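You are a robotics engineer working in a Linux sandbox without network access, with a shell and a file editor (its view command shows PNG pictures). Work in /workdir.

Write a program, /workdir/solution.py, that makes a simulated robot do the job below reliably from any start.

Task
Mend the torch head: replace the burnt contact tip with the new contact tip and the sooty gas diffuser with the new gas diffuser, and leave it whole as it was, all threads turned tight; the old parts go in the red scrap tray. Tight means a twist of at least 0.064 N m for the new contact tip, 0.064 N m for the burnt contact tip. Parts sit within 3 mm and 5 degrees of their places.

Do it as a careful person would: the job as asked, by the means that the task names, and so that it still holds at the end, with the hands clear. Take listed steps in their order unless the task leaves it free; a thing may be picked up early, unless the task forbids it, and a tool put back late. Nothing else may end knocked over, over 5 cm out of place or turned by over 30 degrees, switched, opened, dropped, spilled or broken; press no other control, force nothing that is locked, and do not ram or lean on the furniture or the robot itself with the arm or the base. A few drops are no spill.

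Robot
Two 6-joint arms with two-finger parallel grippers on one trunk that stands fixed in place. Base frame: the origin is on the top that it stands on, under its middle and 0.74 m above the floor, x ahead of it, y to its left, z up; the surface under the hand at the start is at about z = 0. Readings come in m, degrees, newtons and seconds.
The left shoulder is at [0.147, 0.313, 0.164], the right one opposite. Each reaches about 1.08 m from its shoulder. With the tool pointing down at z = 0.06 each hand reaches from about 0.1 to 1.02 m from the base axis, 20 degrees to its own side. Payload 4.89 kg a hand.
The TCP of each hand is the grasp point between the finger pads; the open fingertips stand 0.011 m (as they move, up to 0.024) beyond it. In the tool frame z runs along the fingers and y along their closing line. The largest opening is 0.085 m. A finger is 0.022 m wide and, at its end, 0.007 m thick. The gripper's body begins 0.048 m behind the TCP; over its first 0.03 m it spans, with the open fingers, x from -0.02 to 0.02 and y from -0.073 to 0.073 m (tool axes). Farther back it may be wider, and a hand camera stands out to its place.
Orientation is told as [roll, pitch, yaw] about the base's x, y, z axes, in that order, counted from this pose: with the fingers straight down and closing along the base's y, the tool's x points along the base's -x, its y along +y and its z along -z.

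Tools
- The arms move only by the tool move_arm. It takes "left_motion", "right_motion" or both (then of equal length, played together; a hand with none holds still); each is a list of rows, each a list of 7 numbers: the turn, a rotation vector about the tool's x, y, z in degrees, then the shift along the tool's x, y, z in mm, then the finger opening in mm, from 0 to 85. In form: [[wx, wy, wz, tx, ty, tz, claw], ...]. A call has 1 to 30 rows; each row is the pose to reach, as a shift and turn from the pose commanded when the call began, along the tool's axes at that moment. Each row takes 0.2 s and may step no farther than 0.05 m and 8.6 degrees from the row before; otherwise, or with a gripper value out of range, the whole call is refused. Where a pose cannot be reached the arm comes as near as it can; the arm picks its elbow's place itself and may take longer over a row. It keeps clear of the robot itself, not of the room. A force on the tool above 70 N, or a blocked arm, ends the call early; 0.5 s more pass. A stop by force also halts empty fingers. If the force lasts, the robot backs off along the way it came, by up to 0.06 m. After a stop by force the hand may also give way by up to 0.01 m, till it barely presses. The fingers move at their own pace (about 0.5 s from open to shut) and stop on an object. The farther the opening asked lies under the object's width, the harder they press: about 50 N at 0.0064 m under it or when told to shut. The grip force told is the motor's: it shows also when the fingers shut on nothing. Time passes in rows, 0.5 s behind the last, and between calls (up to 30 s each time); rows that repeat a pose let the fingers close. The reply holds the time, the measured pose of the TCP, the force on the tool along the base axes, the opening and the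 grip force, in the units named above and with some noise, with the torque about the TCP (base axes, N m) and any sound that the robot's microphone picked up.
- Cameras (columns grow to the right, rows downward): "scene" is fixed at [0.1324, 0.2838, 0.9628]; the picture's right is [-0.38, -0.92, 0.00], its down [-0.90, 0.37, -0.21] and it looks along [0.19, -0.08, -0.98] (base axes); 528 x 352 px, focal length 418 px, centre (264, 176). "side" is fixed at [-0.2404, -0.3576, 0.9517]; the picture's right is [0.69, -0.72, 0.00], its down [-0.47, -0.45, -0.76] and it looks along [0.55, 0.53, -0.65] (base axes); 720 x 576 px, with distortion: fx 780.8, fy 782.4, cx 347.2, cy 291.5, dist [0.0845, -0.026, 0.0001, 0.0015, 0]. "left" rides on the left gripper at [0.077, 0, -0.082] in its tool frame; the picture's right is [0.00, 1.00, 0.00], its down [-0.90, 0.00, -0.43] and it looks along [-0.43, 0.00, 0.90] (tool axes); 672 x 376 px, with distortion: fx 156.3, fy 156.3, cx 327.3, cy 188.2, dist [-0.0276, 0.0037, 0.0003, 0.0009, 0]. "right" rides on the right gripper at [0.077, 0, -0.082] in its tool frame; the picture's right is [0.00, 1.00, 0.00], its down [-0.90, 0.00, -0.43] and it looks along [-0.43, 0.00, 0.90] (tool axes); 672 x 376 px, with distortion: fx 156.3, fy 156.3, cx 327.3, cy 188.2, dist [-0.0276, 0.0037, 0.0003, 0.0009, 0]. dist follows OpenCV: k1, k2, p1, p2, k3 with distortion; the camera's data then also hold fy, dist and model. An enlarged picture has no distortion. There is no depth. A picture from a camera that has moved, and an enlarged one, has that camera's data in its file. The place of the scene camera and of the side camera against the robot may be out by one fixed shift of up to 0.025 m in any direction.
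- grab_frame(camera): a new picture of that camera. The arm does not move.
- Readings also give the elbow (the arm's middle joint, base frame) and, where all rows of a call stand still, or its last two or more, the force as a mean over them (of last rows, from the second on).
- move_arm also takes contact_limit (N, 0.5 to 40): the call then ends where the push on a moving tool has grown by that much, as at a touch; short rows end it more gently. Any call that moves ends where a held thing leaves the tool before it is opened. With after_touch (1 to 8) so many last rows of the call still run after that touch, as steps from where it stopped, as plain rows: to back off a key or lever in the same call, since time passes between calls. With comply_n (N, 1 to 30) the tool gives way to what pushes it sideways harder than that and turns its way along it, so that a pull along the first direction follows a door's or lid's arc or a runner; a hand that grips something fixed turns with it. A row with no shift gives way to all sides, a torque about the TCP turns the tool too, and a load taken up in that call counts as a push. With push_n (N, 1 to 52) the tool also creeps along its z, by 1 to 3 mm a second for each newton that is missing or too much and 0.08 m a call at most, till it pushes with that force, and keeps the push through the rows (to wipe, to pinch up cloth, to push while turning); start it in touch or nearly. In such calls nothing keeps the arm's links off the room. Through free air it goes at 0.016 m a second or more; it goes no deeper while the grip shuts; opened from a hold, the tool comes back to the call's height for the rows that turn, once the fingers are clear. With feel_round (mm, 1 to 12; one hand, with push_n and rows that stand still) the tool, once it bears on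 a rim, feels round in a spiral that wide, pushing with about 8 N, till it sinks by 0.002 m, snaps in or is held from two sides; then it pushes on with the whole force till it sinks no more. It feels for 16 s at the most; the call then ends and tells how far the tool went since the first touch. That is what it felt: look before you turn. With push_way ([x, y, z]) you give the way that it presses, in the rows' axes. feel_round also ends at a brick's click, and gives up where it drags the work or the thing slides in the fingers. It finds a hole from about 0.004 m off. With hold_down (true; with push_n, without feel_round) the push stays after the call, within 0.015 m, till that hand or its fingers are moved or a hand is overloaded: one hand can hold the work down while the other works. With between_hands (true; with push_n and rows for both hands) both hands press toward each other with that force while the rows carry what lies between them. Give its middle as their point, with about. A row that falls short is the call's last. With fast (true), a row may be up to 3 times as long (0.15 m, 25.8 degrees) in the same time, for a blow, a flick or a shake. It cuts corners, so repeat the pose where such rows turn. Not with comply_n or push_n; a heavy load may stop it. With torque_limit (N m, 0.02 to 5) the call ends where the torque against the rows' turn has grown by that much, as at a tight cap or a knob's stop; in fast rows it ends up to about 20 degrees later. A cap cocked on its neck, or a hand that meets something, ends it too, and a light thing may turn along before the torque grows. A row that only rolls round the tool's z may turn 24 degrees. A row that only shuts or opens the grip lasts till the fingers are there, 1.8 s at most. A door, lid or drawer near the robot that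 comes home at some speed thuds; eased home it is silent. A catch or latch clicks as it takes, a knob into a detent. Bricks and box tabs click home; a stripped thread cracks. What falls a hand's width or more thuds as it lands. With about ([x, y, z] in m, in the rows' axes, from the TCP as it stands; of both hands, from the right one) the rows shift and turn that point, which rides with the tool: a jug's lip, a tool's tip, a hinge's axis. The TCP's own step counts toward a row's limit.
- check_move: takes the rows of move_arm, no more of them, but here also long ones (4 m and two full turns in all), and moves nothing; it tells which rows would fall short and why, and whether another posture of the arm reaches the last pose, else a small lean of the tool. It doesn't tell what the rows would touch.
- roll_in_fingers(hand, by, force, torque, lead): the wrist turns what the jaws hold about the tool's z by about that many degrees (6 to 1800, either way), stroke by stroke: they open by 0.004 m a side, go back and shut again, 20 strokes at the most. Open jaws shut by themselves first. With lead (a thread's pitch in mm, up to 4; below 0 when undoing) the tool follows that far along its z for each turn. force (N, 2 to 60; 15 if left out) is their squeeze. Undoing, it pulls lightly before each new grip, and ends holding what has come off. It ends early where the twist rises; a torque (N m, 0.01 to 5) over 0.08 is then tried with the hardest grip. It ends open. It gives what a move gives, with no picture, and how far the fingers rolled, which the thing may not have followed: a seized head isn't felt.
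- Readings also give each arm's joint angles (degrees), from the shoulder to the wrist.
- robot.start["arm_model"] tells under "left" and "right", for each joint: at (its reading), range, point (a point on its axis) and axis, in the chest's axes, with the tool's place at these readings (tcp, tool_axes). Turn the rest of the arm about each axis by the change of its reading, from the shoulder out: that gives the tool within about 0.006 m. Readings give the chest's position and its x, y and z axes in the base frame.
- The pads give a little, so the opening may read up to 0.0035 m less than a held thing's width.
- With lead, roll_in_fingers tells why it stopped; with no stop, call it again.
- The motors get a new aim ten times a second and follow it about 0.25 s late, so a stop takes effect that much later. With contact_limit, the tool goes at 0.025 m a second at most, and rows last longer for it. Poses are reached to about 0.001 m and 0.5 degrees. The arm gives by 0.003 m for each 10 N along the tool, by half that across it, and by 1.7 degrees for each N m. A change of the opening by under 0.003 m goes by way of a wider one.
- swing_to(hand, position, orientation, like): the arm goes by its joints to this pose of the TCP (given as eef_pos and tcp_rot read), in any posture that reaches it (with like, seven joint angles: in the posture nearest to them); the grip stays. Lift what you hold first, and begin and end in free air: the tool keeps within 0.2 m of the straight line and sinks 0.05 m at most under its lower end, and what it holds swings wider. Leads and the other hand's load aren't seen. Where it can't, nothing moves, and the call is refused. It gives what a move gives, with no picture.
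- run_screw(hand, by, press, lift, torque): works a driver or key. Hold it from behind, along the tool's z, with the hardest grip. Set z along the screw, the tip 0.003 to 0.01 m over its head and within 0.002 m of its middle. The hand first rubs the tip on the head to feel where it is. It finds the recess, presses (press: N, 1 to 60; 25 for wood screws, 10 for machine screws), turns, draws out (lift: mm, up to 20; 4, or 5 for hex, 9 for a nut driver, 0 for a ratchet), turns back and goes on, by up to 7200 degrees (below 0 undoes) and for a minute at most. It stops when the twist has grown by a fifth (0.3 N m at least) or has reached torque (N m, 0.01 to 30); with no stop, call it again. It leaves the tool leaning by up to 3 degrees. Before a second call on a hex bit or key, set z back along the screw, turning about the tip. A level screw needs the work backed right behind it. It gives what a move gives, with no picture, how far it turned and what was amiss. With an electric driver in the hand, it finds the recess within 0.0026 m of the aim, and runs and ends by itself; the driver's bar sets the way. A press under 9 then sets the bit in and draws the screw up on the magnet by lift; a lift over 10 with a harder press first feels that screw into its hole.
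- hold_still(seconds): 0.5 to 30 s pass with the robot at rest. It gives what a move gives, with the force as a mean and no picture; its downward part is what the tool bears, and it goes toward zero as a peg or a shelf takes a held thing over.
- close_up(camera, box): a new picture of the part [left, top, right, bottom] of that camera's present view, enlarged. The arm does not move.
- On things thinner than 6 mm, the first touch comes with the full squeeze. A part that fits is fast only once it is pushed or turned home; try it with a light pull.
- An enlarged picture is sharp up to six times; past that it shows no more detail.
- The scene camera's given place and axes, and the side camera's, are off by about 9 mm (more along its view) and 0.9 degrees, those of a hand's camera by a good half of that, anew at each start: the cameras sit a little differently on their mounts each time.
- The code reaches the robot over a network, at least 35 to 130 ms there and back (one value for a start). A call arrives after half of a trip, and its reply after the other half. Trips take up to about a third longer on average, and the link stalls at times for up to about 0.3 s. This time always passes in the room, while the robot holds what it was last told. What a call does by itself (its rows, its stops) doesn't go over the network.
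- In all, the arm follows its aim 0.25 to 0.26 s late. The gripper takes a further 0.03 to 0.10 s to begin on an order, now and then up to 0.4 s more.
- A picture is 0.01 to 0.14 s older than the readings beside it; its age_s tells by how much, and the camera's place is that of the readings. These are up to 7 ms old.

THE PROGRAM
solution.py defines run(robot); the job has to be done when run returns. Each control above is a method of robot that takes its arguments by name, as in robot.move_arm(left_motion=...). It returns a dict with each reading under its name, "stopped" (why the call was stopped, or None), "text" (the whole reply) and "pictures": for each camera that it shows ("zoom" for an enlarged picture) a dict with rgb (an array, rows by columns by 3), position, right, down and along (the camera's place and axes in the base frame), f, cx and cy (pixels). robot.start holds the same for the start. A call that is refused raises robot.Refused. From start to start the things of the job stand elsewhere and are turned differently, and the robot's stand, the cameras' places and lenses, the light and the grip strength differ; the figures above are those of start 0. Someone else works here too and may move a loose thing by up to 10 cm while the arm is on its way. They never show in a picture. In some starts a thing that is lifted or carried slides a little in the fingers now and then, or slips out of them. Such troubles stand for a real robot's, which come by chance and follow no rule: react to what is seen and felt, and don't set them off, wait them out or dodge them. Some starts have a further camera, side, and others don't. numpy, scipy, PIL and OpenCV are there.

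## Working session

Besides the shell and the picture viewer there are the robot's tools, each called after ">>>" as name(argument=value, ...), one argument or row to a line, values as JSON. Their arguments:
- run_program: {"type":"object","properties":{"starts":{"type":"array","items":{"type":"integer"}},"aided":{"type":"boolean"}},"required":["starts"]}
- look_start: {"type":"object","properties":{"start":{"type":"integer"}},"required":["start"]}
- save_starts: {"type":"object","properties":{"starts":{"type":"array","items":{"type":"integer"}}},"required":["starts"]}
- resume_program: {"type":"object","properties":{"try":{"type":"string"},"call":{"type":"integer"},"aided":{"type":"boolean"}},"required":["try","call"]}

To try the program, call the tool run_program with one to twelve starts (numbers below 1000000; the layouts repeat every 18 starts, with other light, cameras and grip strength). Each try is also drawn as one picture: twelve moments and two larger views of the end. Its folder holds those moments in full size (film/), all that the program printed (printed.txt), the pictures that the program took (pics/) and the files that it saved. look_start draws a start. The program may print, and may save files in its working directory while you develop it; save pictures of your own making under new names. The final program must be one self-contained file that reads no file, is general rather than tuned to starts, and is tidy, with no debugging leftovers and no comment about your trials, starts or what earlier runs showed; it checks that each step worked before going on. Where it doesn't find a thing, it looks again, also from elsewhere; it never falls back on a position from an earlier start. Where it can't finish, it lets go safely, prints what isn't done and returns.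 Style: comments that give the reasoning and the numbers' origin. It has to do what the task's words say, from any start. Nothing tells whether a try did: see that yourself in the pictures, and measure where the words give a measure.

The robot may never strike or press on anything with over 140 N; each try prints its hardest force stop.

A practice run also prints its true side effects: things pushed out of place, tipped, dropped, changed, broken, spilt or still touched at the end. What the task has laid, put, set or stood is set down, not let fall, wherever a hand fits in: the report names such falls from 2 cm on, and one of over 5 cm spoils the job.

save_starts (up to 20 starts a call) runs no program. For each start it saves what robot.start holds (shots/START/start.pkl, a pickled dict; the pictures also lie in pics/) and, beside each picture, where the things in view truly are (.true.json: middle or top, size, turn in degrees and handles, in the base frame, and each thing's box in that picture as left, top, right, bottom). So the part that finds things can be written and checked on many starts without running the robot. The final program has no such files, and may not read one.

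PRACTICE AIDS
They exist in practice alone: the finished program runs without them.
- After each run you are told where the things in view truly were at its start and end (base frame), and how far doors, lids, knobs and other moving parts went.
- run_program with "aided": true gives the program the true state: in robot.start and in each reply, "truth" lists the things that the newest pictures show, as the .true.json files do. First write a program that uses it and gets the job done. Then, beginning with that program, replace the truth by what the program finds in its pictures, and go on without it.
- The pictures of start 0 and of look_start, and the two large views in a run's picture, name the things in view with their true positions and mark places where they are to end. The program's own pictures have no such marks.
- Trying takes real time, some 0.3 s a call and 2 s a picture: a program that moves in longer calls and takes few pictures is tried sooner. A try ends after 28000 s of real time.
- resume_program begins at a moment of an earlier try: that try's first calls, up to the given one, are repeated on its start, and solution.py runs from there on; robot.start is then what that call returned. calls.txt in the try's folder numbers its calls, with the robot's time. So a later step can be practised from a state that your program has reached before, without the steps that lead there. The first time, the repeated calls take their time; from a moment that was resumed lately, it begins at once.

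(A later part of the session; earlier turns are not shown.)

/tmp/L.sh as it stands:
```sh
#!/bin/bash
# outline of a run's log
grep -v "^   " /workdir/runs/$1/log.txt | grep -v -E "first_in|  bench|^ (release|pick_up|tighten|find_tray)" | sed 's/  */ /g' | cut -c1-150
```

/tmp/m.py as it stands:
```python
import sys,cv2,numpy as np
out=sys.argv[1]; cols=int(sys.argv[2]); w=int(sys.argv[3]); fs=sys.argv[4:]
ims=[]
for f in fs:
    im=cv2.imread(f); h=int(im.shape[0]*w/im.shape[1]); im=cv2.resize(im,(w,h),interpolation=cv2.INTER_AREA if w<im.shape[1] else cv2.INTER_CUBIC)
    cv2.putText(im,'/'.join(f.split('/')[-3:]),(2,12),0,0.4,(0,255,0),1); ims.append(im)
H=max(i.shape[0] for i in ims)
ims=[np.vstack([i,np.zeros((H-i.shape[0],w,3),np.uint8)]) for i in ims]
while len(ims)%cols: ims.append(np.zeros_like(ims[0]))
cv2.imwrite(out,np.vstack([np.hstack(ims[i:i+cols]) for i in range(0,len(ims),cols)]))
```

View /workdir/runs/018_start13/film.png

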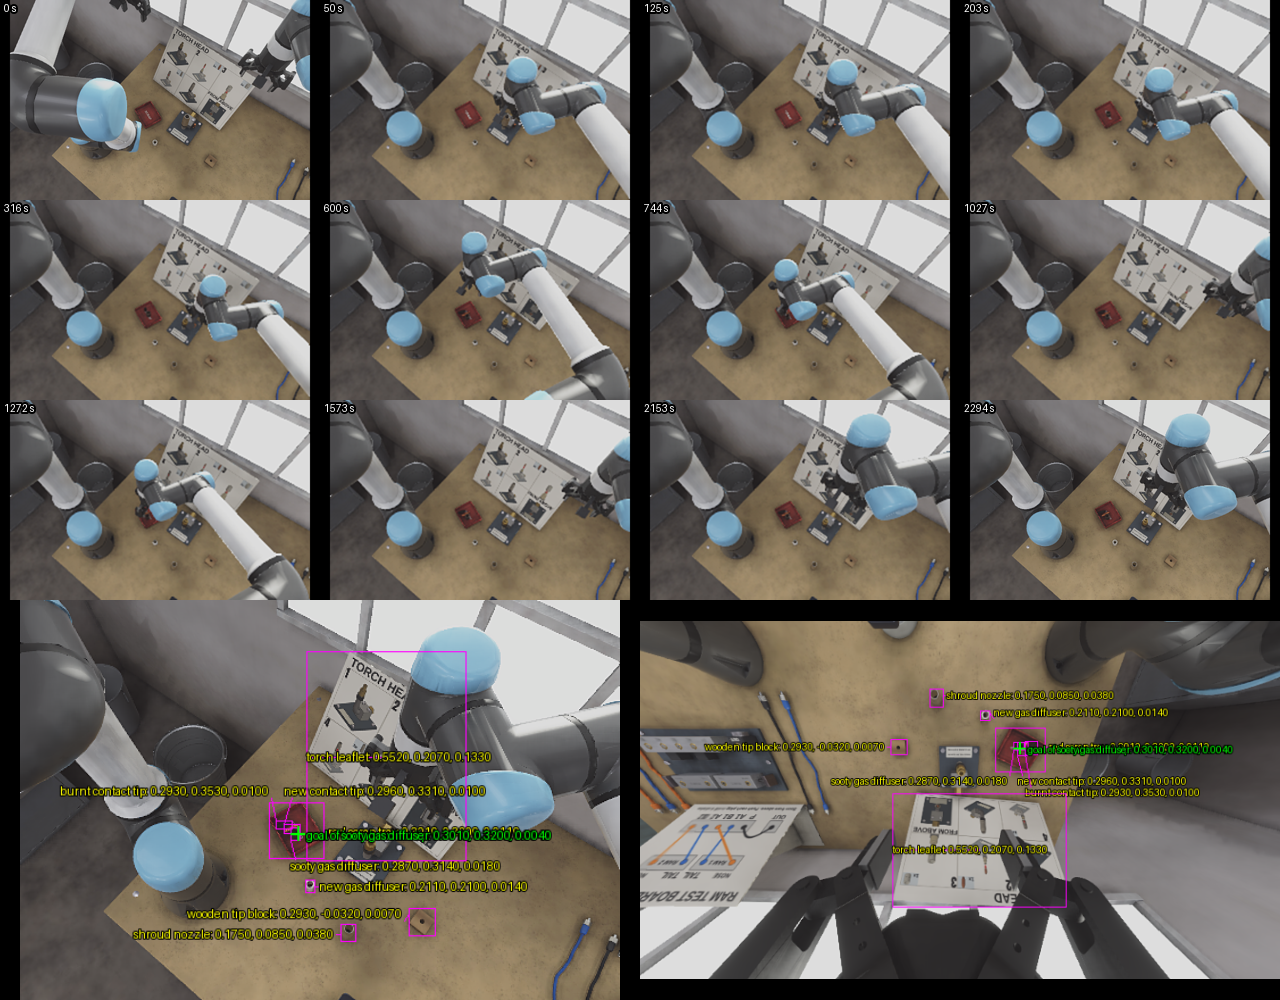

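```bash
cd /workdir; /tmp/L.sh 018_start10 | awk '/unscrew the burnt/{f=1} f' | head -90
```

```text
== attempt unscrew the burnt tip burnt tip t=140
 find burnt tip t=140
 match_on_torch #8 shot16 burnt tip met 0.90 like 0.72 c [335.9 195. 155.1] axis [ 0. -0. 1.] err [ 0.9 -0. -1.9] tilt 0 (0.2s)
 unscrew burnt tip t=146
 grip burnt tip t=155
 held [ -0.1 0. -38.9] [ 0.01 -0. 1. ]
 grip burnt tip t=167
 held [ 0.4 0. -38. ] [-0. -0. 1.]
 grip burnt tip t=178
 held [ -0.2 0. -37.3] [0. 0. 1.]
 grip burnt tip t=190
 held [ -0.3 0. -35.9] [ 0. -0. 1.]
 grip burnt tip t=202
 held [ 0.5 0. -35.2] [-0. -0. 1.]
 grip burnt tip t=214
 held [ -0.4 -0. -34.3] [-0. 0. 1.]
== attempt put the burnt tip in the tray burnt tip t=225
 chose [375.6 368.1 181. -45. 0. ] (2.6s)
 SETBACK the part has slipped out of the fingers
 recover t=229
 chose [375.6 368.1 181. -45. 0. ] (1.8s)
 find burnt tip t=239
 match_on_torch #9 shot18 burnt tip met 0.35 like 0.02 c [334. 195.5 162.3] axis [ 0. -0. 1.] err [-20. -41.5 148.3] tilt 90 (0.2s)
 survey t=243
 match_resting #10 shot20 burnt tip met 0.63 like 0.52 c [354. 237.7 14. ] axis [ 0.7 0.71 -0. ] err [ 0. 0.7 -0. ] tilt 90 (2.7s)
 chose [354. 237.7 164. 0. 0. ] (2.6s)
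 match_resting #11 shot21 burnt tip met 0.51 like 0.78 c [354.5 237.2 13.9] axis [ 0.71 0.71 -0. ] err [ 0.5 0.2 -0.1] tilt 90 (2.7s)
 find burnt tip t=256
 chose [354.5 237.2 163.9 0. 0. ] (2.2s)
 match_resting #12 shot22 burnt tip met 0.52 like 0.70 c [354.4 237.3 13.9] axis [ 0.7 0.71 -0. ] err [ 0.4 0.3 -0.1] tilt 90 (4.0s)
 chose [341.3 250.3 35.2 -44.8 -32. ] (4.1s)
 grip burnt tip t=279
 SETBACK the fingers shut to 28.1 mm on a part of 40 mm
 recover t=281
 chose [375.8 368.1 181. -45. 0. ] (1.4s)
 find burnt tip t=292
 chose [354.4 237.3 179.9 -0. 0. ] (1.1s)
 match_resting #13 shot24 burnt tip met 0.53 like 0.61 c [354.1 237.5 13.9] axis [ 0.71 0.71 -0. ] err [ 0.1 0.5 -0.1] tilt 90 (2.6s)
 find burnt tip t=296
 chose [354.1 237.5 179.9 0. 0. ] (2.0s)
 match_resting #14 shot25 burnt tip met 0.53 like 0.70 c [353.9 237.4 13.9] axis [ 0.71 0.7 -0. ] err [-0.1 0.4 -0.1] tilt 90 (4.2s)
 chose [340.9 250.5 35.1 134.7 32. ] (3.6s)
 grip burnt tip t=322
 SETBACK the fingers shut to 27.9 mm on a part of 40 mm
 recover t=323
 chose [375.4 368.1 181. -45. 0. ] (2.9s)
 find burnt tip t=341
 chose [353.9 237.4 179.9 0. 0. ] (1.2s)
 match_resting #15 shot27 burnt tip met 0.53 like 0.71 c [354.6 237.4 13.9] axis [ 0.71 0.71 -0. ] err [ 0.6 0.4 -0.1] tilt 90 (3.0s)
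 find burnt tip t=345
 chose [354.6 237.4 179.9 -0. 0. ] (2.5s)
 match_resting #16 shot28 burnt tip met 0.53 like 0.67 c [354.3 237.2 13.8] axis [ 0.71 0.7 -0. ] err [ 0.3 0.2 -0.2] tilt 90 (2.4s)
 chose [341.2 250.3 35.1 -45.2 -32. ] (3.2s)
 grip burnt tip t=368
 SETBACK the fingers shut to 28.1 mm on a part of 40 mm
 recover t=370
 chose [375.5 368.2 181. -45. 0. ] (1.4s)
 find burnt tip t=382
 chose [354.3 237.2 179.8 0. 0. ] (1.1s)
 match_resting #17 shot30 burnt tip met 0.52 like 0.69 c [354.4 236.1 13.9] axis [ 0.7 0.71 -0. ] err [-0.6 0.1 -0.1] tilt 90 (2.3s)
 find burnt tip t=386
 chose [354.4 236.1 179.9 0. 0. ] (2.1s)
 match_resting #18 shot31 burnt tip met 0.50 like 0.63 c [354.8 236.1 13.9] axis [ 0.7 0.72 -0. ] err [-0.2 0.1 -0.1] tilt 90 (2.3s)
 survey t=391
 match_resting #19 shot33 burnt tip met 0.43 like 0.69 c [342.9 225.2 28. ] axis [ 0. 0. -1.] err [-12.1 -10.8 14. ] tilt 90 (2.2s)
 match_resting #20 shot34 burnt tip met 0.34 like 0.71 c [338.2 399.7 24. ] axis [ 0. -0. -1.] err [-16.8 163.7 10. ] tilt 90 (1.9s)
 match_resting #21 shot35 burnt tip met 0.30 like 0.66 c [333.6 197.4 28. ] axis [ 0. 0. -1.] err [-21.4 -38.6 14. ] tilt 90 (2.5s)
 match_resting #22 shot36 burnt tip met 0.26 like 0.55 c [ 74.1 349. 6. ] axis [0.99 0.16 0. ] err [-280.9 113. -8. ] tilt 90 (2.6s)
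 match_resting #23 shot38 burnt tip met 0.35 like 0.64 c [329.3 211.4 28. ] axis [ 0. 0. -1.] err [-25.7 -24.6 14. ] tilt 90 (1.9s)
 match_resting #24 shot39 burnt tip met 0.37 like 0.23 c [ 468.5 -330.2 6. ] axis [-1. 0.04 -0. ] err [ 113.5 -566.2 -8. ] tilt 90 (2.9s)
 match_resting #25 shot40 burnt tip met 0.38 like 0.28 c [ 429.8 -331.8 6. ] axis [ 1. -0.03 0. ] err [ 74.8 -567.8 -8. ] tilt 90 (2.4s)
 match_resting #26 shot41 burnt tip met 0.38 like 0.20 c [ 320.4 -324.4 6. ] axis [-0.98 0.18 0. ] err [ -34.6 -560.4 -8. ] tilt 90 (2.5s)
 match_resting #27 shot43 burnt tip met 0.45 like 0.69 c [354.5 236.1 14. ] axis [ 0.7 0.72 -0. ] err [-0.5 0.1 -0. ] tilt 90 (2.2s)
 match_resting #28 shot44 burnt tip met 0.43 like 0.33 c [341.1 186.8 14. ] axis [ 1. 0.09 -0. ] err [-13.9 -49.2 0. ] tilt 90 (2.3s)
 match_resting #29 shot45 burnt tip met 0.50 like 0.13 c [336.1 410. 10. ] axis [ 0.02 -1. 0. ] err [-18.9 174. -4. ] tilt 90 (2.9s)
 match_resting #30 shot46 burnt tip met 0.24 like 0.44 c [416. 216.5 28. ] axis [ 0. -0. 1.] err [ 61. -19.5 14. ] tilt 90 (2.0s)
 match_resting #31 shot48 burnt tip met 0.21 like 0.54 c [125.2 387.8 6. ] axis [-0.43 -0.9 -0. ] err [-229.8 151.8 -8. ] tilt 90 (2.5s)
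 match_resting #32 shot49 burnt tip met 0.47 like 0.59 c [354.4 235.5 14. ] axis [ 0.7 0.72 -0. ] err [-0.6 -0.5 -0. ] tilt 90 (3.2s)
 match_resting #33 shot50 burnt tip met 0.43 like 0.51 c [356.2 198. 28. ] axis [ 0. 0. -1.] err [ 1.2 -38. 14. ] tilt 90 (2.3s)
 match_resting #34 shot51 burnt tip met 0.38 like 0.40 c [331.4 407.7 10. ] axis [ 0.2 -0.98 -0. ] err [-23.6 171.7 -4. ] tilt 90 (2.5s)
 match_resting #35 shot53 burnt tip met 0.46 like 0.04 c [ 501. -334.8 6. ] axis [-1. 0.04 0. ] err [ 146. -570.8 -8. ] tilt 90 (2.7s)
 match_resting #36 shot54 burnt tip met 0.46 like 0.18 c [ 272.1 -324.2 6. ] axis [ 0.98 0.2 -0. ] err [ -82.9 -560.2 -8. ] tilt 90 (2.5s)
 match_resting #37 shot55 burnt tip met 0.39 like 0.24 c [ 169.8 -329.3 6. ] axis [1. 0. 0.] err [-185.2 -565.3 -8. ] tilt 90 (3.1s)
 match_resting #38 shot56 burnt tip met 0.36 like 0.10 c [405.6 133.9 6. ] axis [-0.95 -0.32 0. ] err [ 50.6 -102.1 -8. ] tilt 90 (2.9s)
 match_resting #39 shot58 burnt tip met 0.52 like 0.75 c [355.3 235.9 14. ] axis [0.7 0.71 0. ] err [ 0.3 -0.1 -0. ] tilt 90 (3.6s)
 chose [355.3 235.9 180. 135. 0. ] (4.8s)
 match_resting #40 shot59 burnt tip met 0.61 like 0.57 c [354.7 235.6 13.9] axis [ 0.7 0.72 -0. ] err [-0.3 -0.4 -0.1] tilt 90 (4.0s)
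 chose [341.5 248.5 35.2 135.9 32. ] (5.5s)
 grip burnt tip t=538
 SETBACK the fingers shut to 28.0 mm on a part of 40 mm
```

View /workdir/runs/018_start10/film.png

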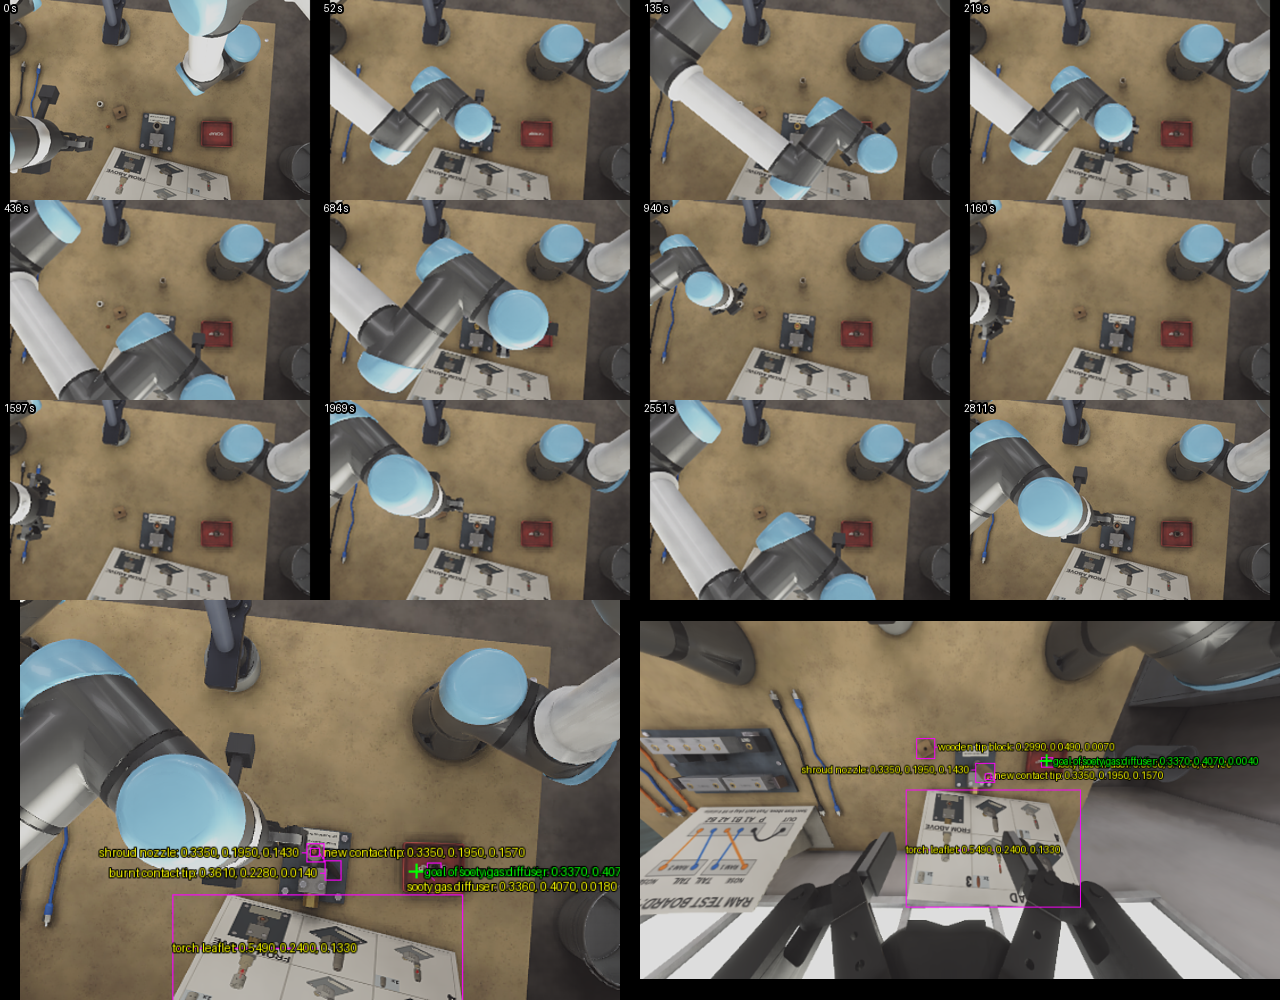

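```bash
cd /workdir; ls shots/13 shots/13/pics; rm -f /tmp/v/a.png; python3 /tmp/m.py /tmp/v/a.png 4 480 $(for k in 0 1 2 3 4 5 6 7 8 9 10 11 12 13 14 15; do ls shots/$k/pics/*scene.png; done); cat shots/13/pics/*right.true.json | head -60 | tr -d '\n ' | cut -c1-1500
```

```text
shots/13:
pics
start.pkl

shots/13/pics:
000_left.json
000_left.png
000_left.true.json
000_right.json
000_right.png
000_right.true.json
000_scene.json
000_scene.png
000_scene.true.json
000_side.json
000_side.png
000_side.true.json
{"time_s":0.0,"things":[{"name":"newgasdiffuser","centre":[0.211,0.21,0.014],"size":[0.02,0.02,0.028],"yaw":35.0,"tilt":0,"foot_top_z":[0.0,0.028],"box":[406,19,422,37]},{"name":"newcontacttip","centre":[0.379,0.111,0.028],"size":[0.012,0.012,0.04],"yaw":-18.0,"tilt":0,"foot_top_z":[0.008,0.048],"box":[361,106,367,112]},{"name":"shroudnozzle","centre":[0.335,0.145,0.143],"size":[0.027,0.027,0.076],"yaw":-90.0,"tilt":0,"foot_top_z":[0.105,0.181],"box":[384,68,414,92]},{"name":"burntcontacttip","centre":[0.335,0.145,0.157],"size":[0.012,0.012,0.04],"yaw":-90.0,"tilt":0,"foot_top_z":[0.137,0.177],"box":[402,74,409,81]},{"name":"redscraptray","top":[0.3,0.32,0.004],"size":[0.1,0.08],"yaw":-113.0},{"name":"torchleaflet","centre":[0.552,0.207,0.133],"size":[0.42,0.193,0.265],"yaw":-95.0,"tilt":0,"foot_top_z":[0.0,0.265],"box":[314,132,530,250]},{"name":"woodentipblock","centre":[0.293,-0.032,0.007],"size":[0.04,0.04,0.014],"yaw":-93.0,"tilt":0,"foot_top_z":[0.0,0.014],"box":[301,61,317,81]}]}
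```

View /tmp/v/a.png

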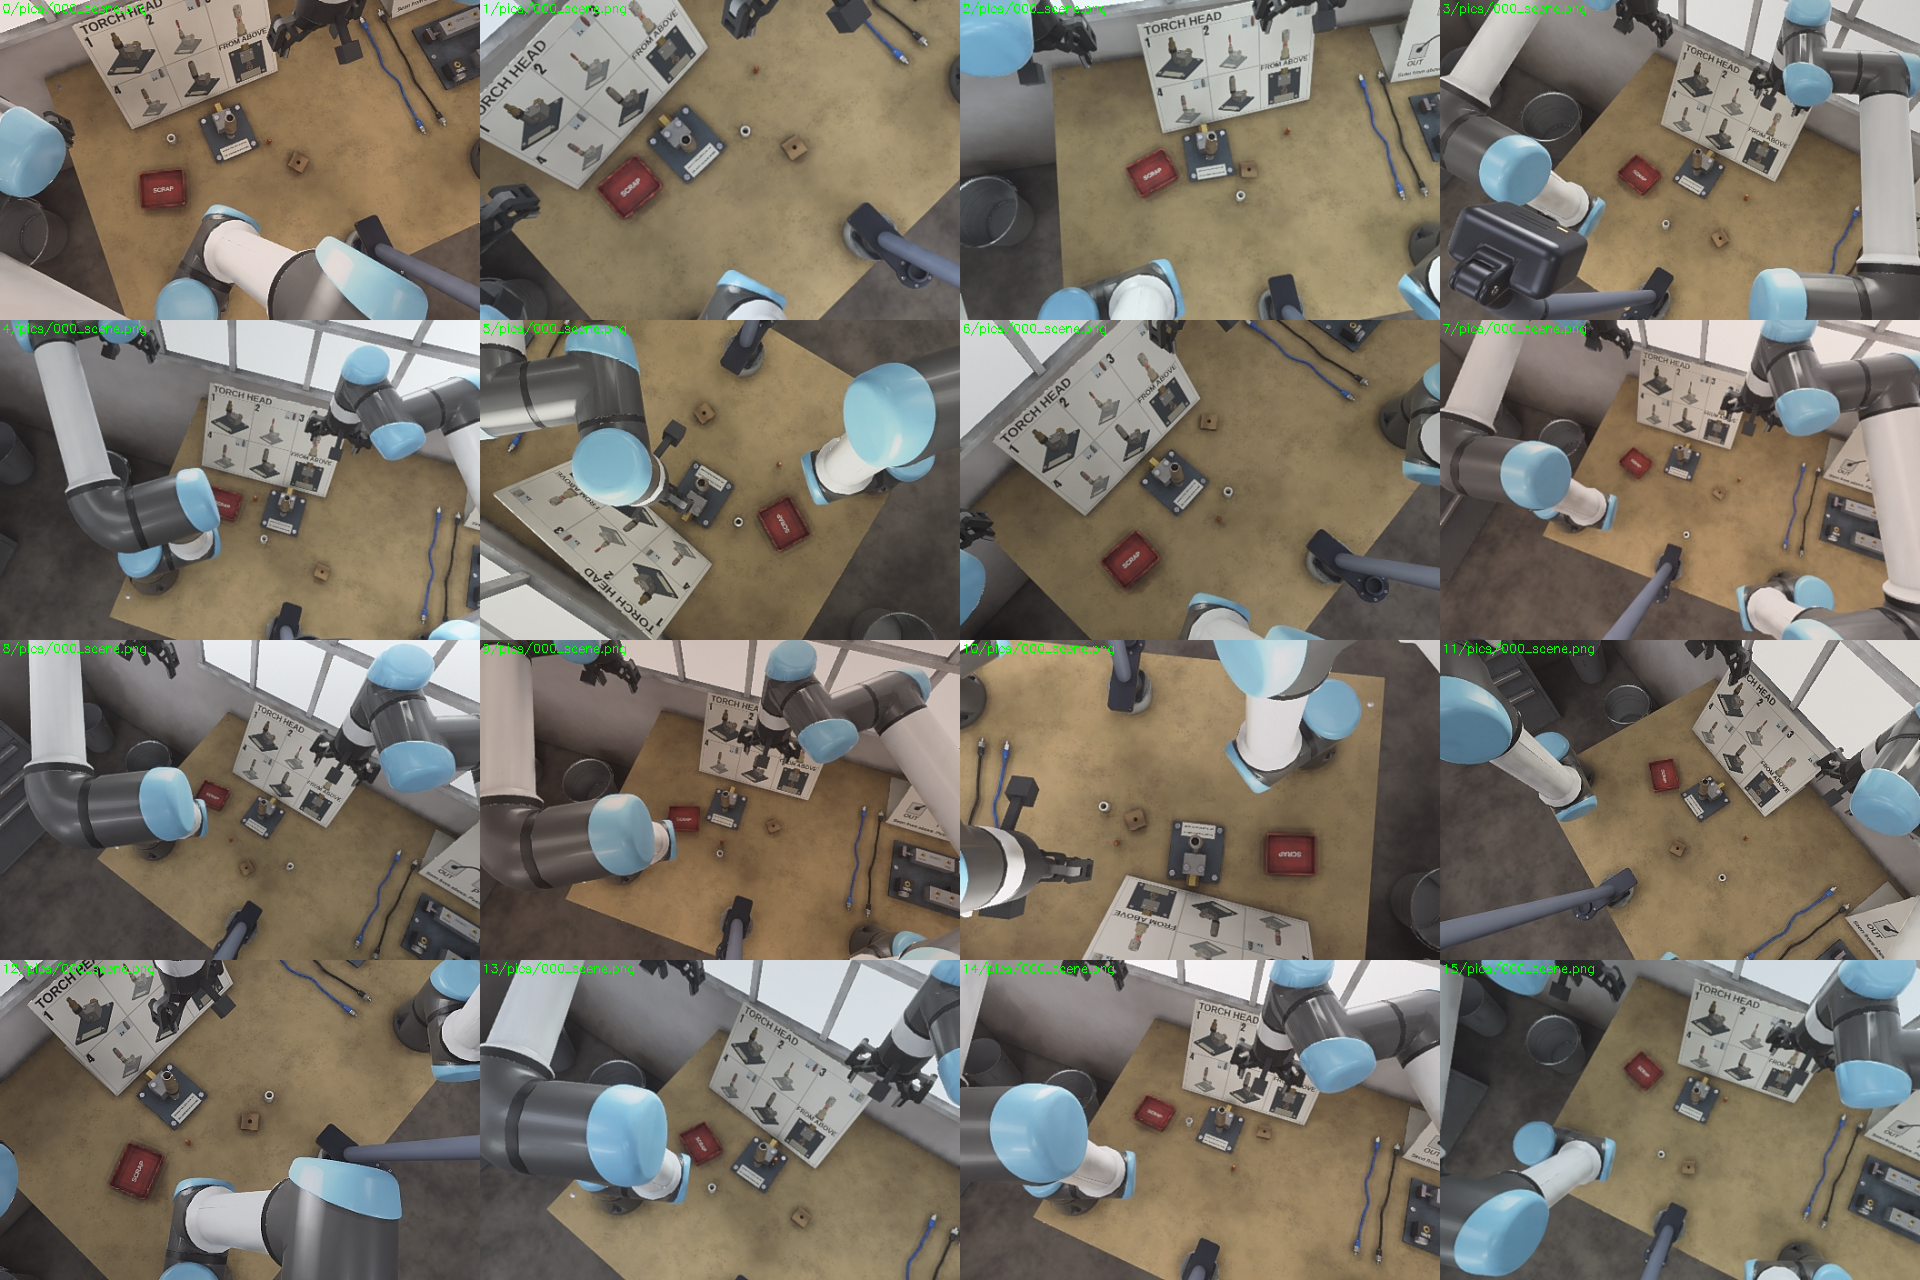

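```bash
cd /workdir; wc -l dev/src/*.py; ls runs | tail -30
```

```text
  226 dev/src/a_head.py
  373 dev/src/b_vision.py
  252 dev/src/c_bench.py
  160 dev/src/d_arm.py
  452 dev/src/e_job.py
 1463 total
005_start0
006_start0
007_start0
008_start0
009_start0
009_start1
010_start0
011_start0
012_start0
012_start1
012_start10
012_start13
012_start16
012_start2
012_start5
012_start7
013_start2
013_start3
013_start4
013_start5
014_start2
014_start3
014_start5
015_start0
016_start0
017_start0
018_start10
018_start13
018_start16
018_start7
```

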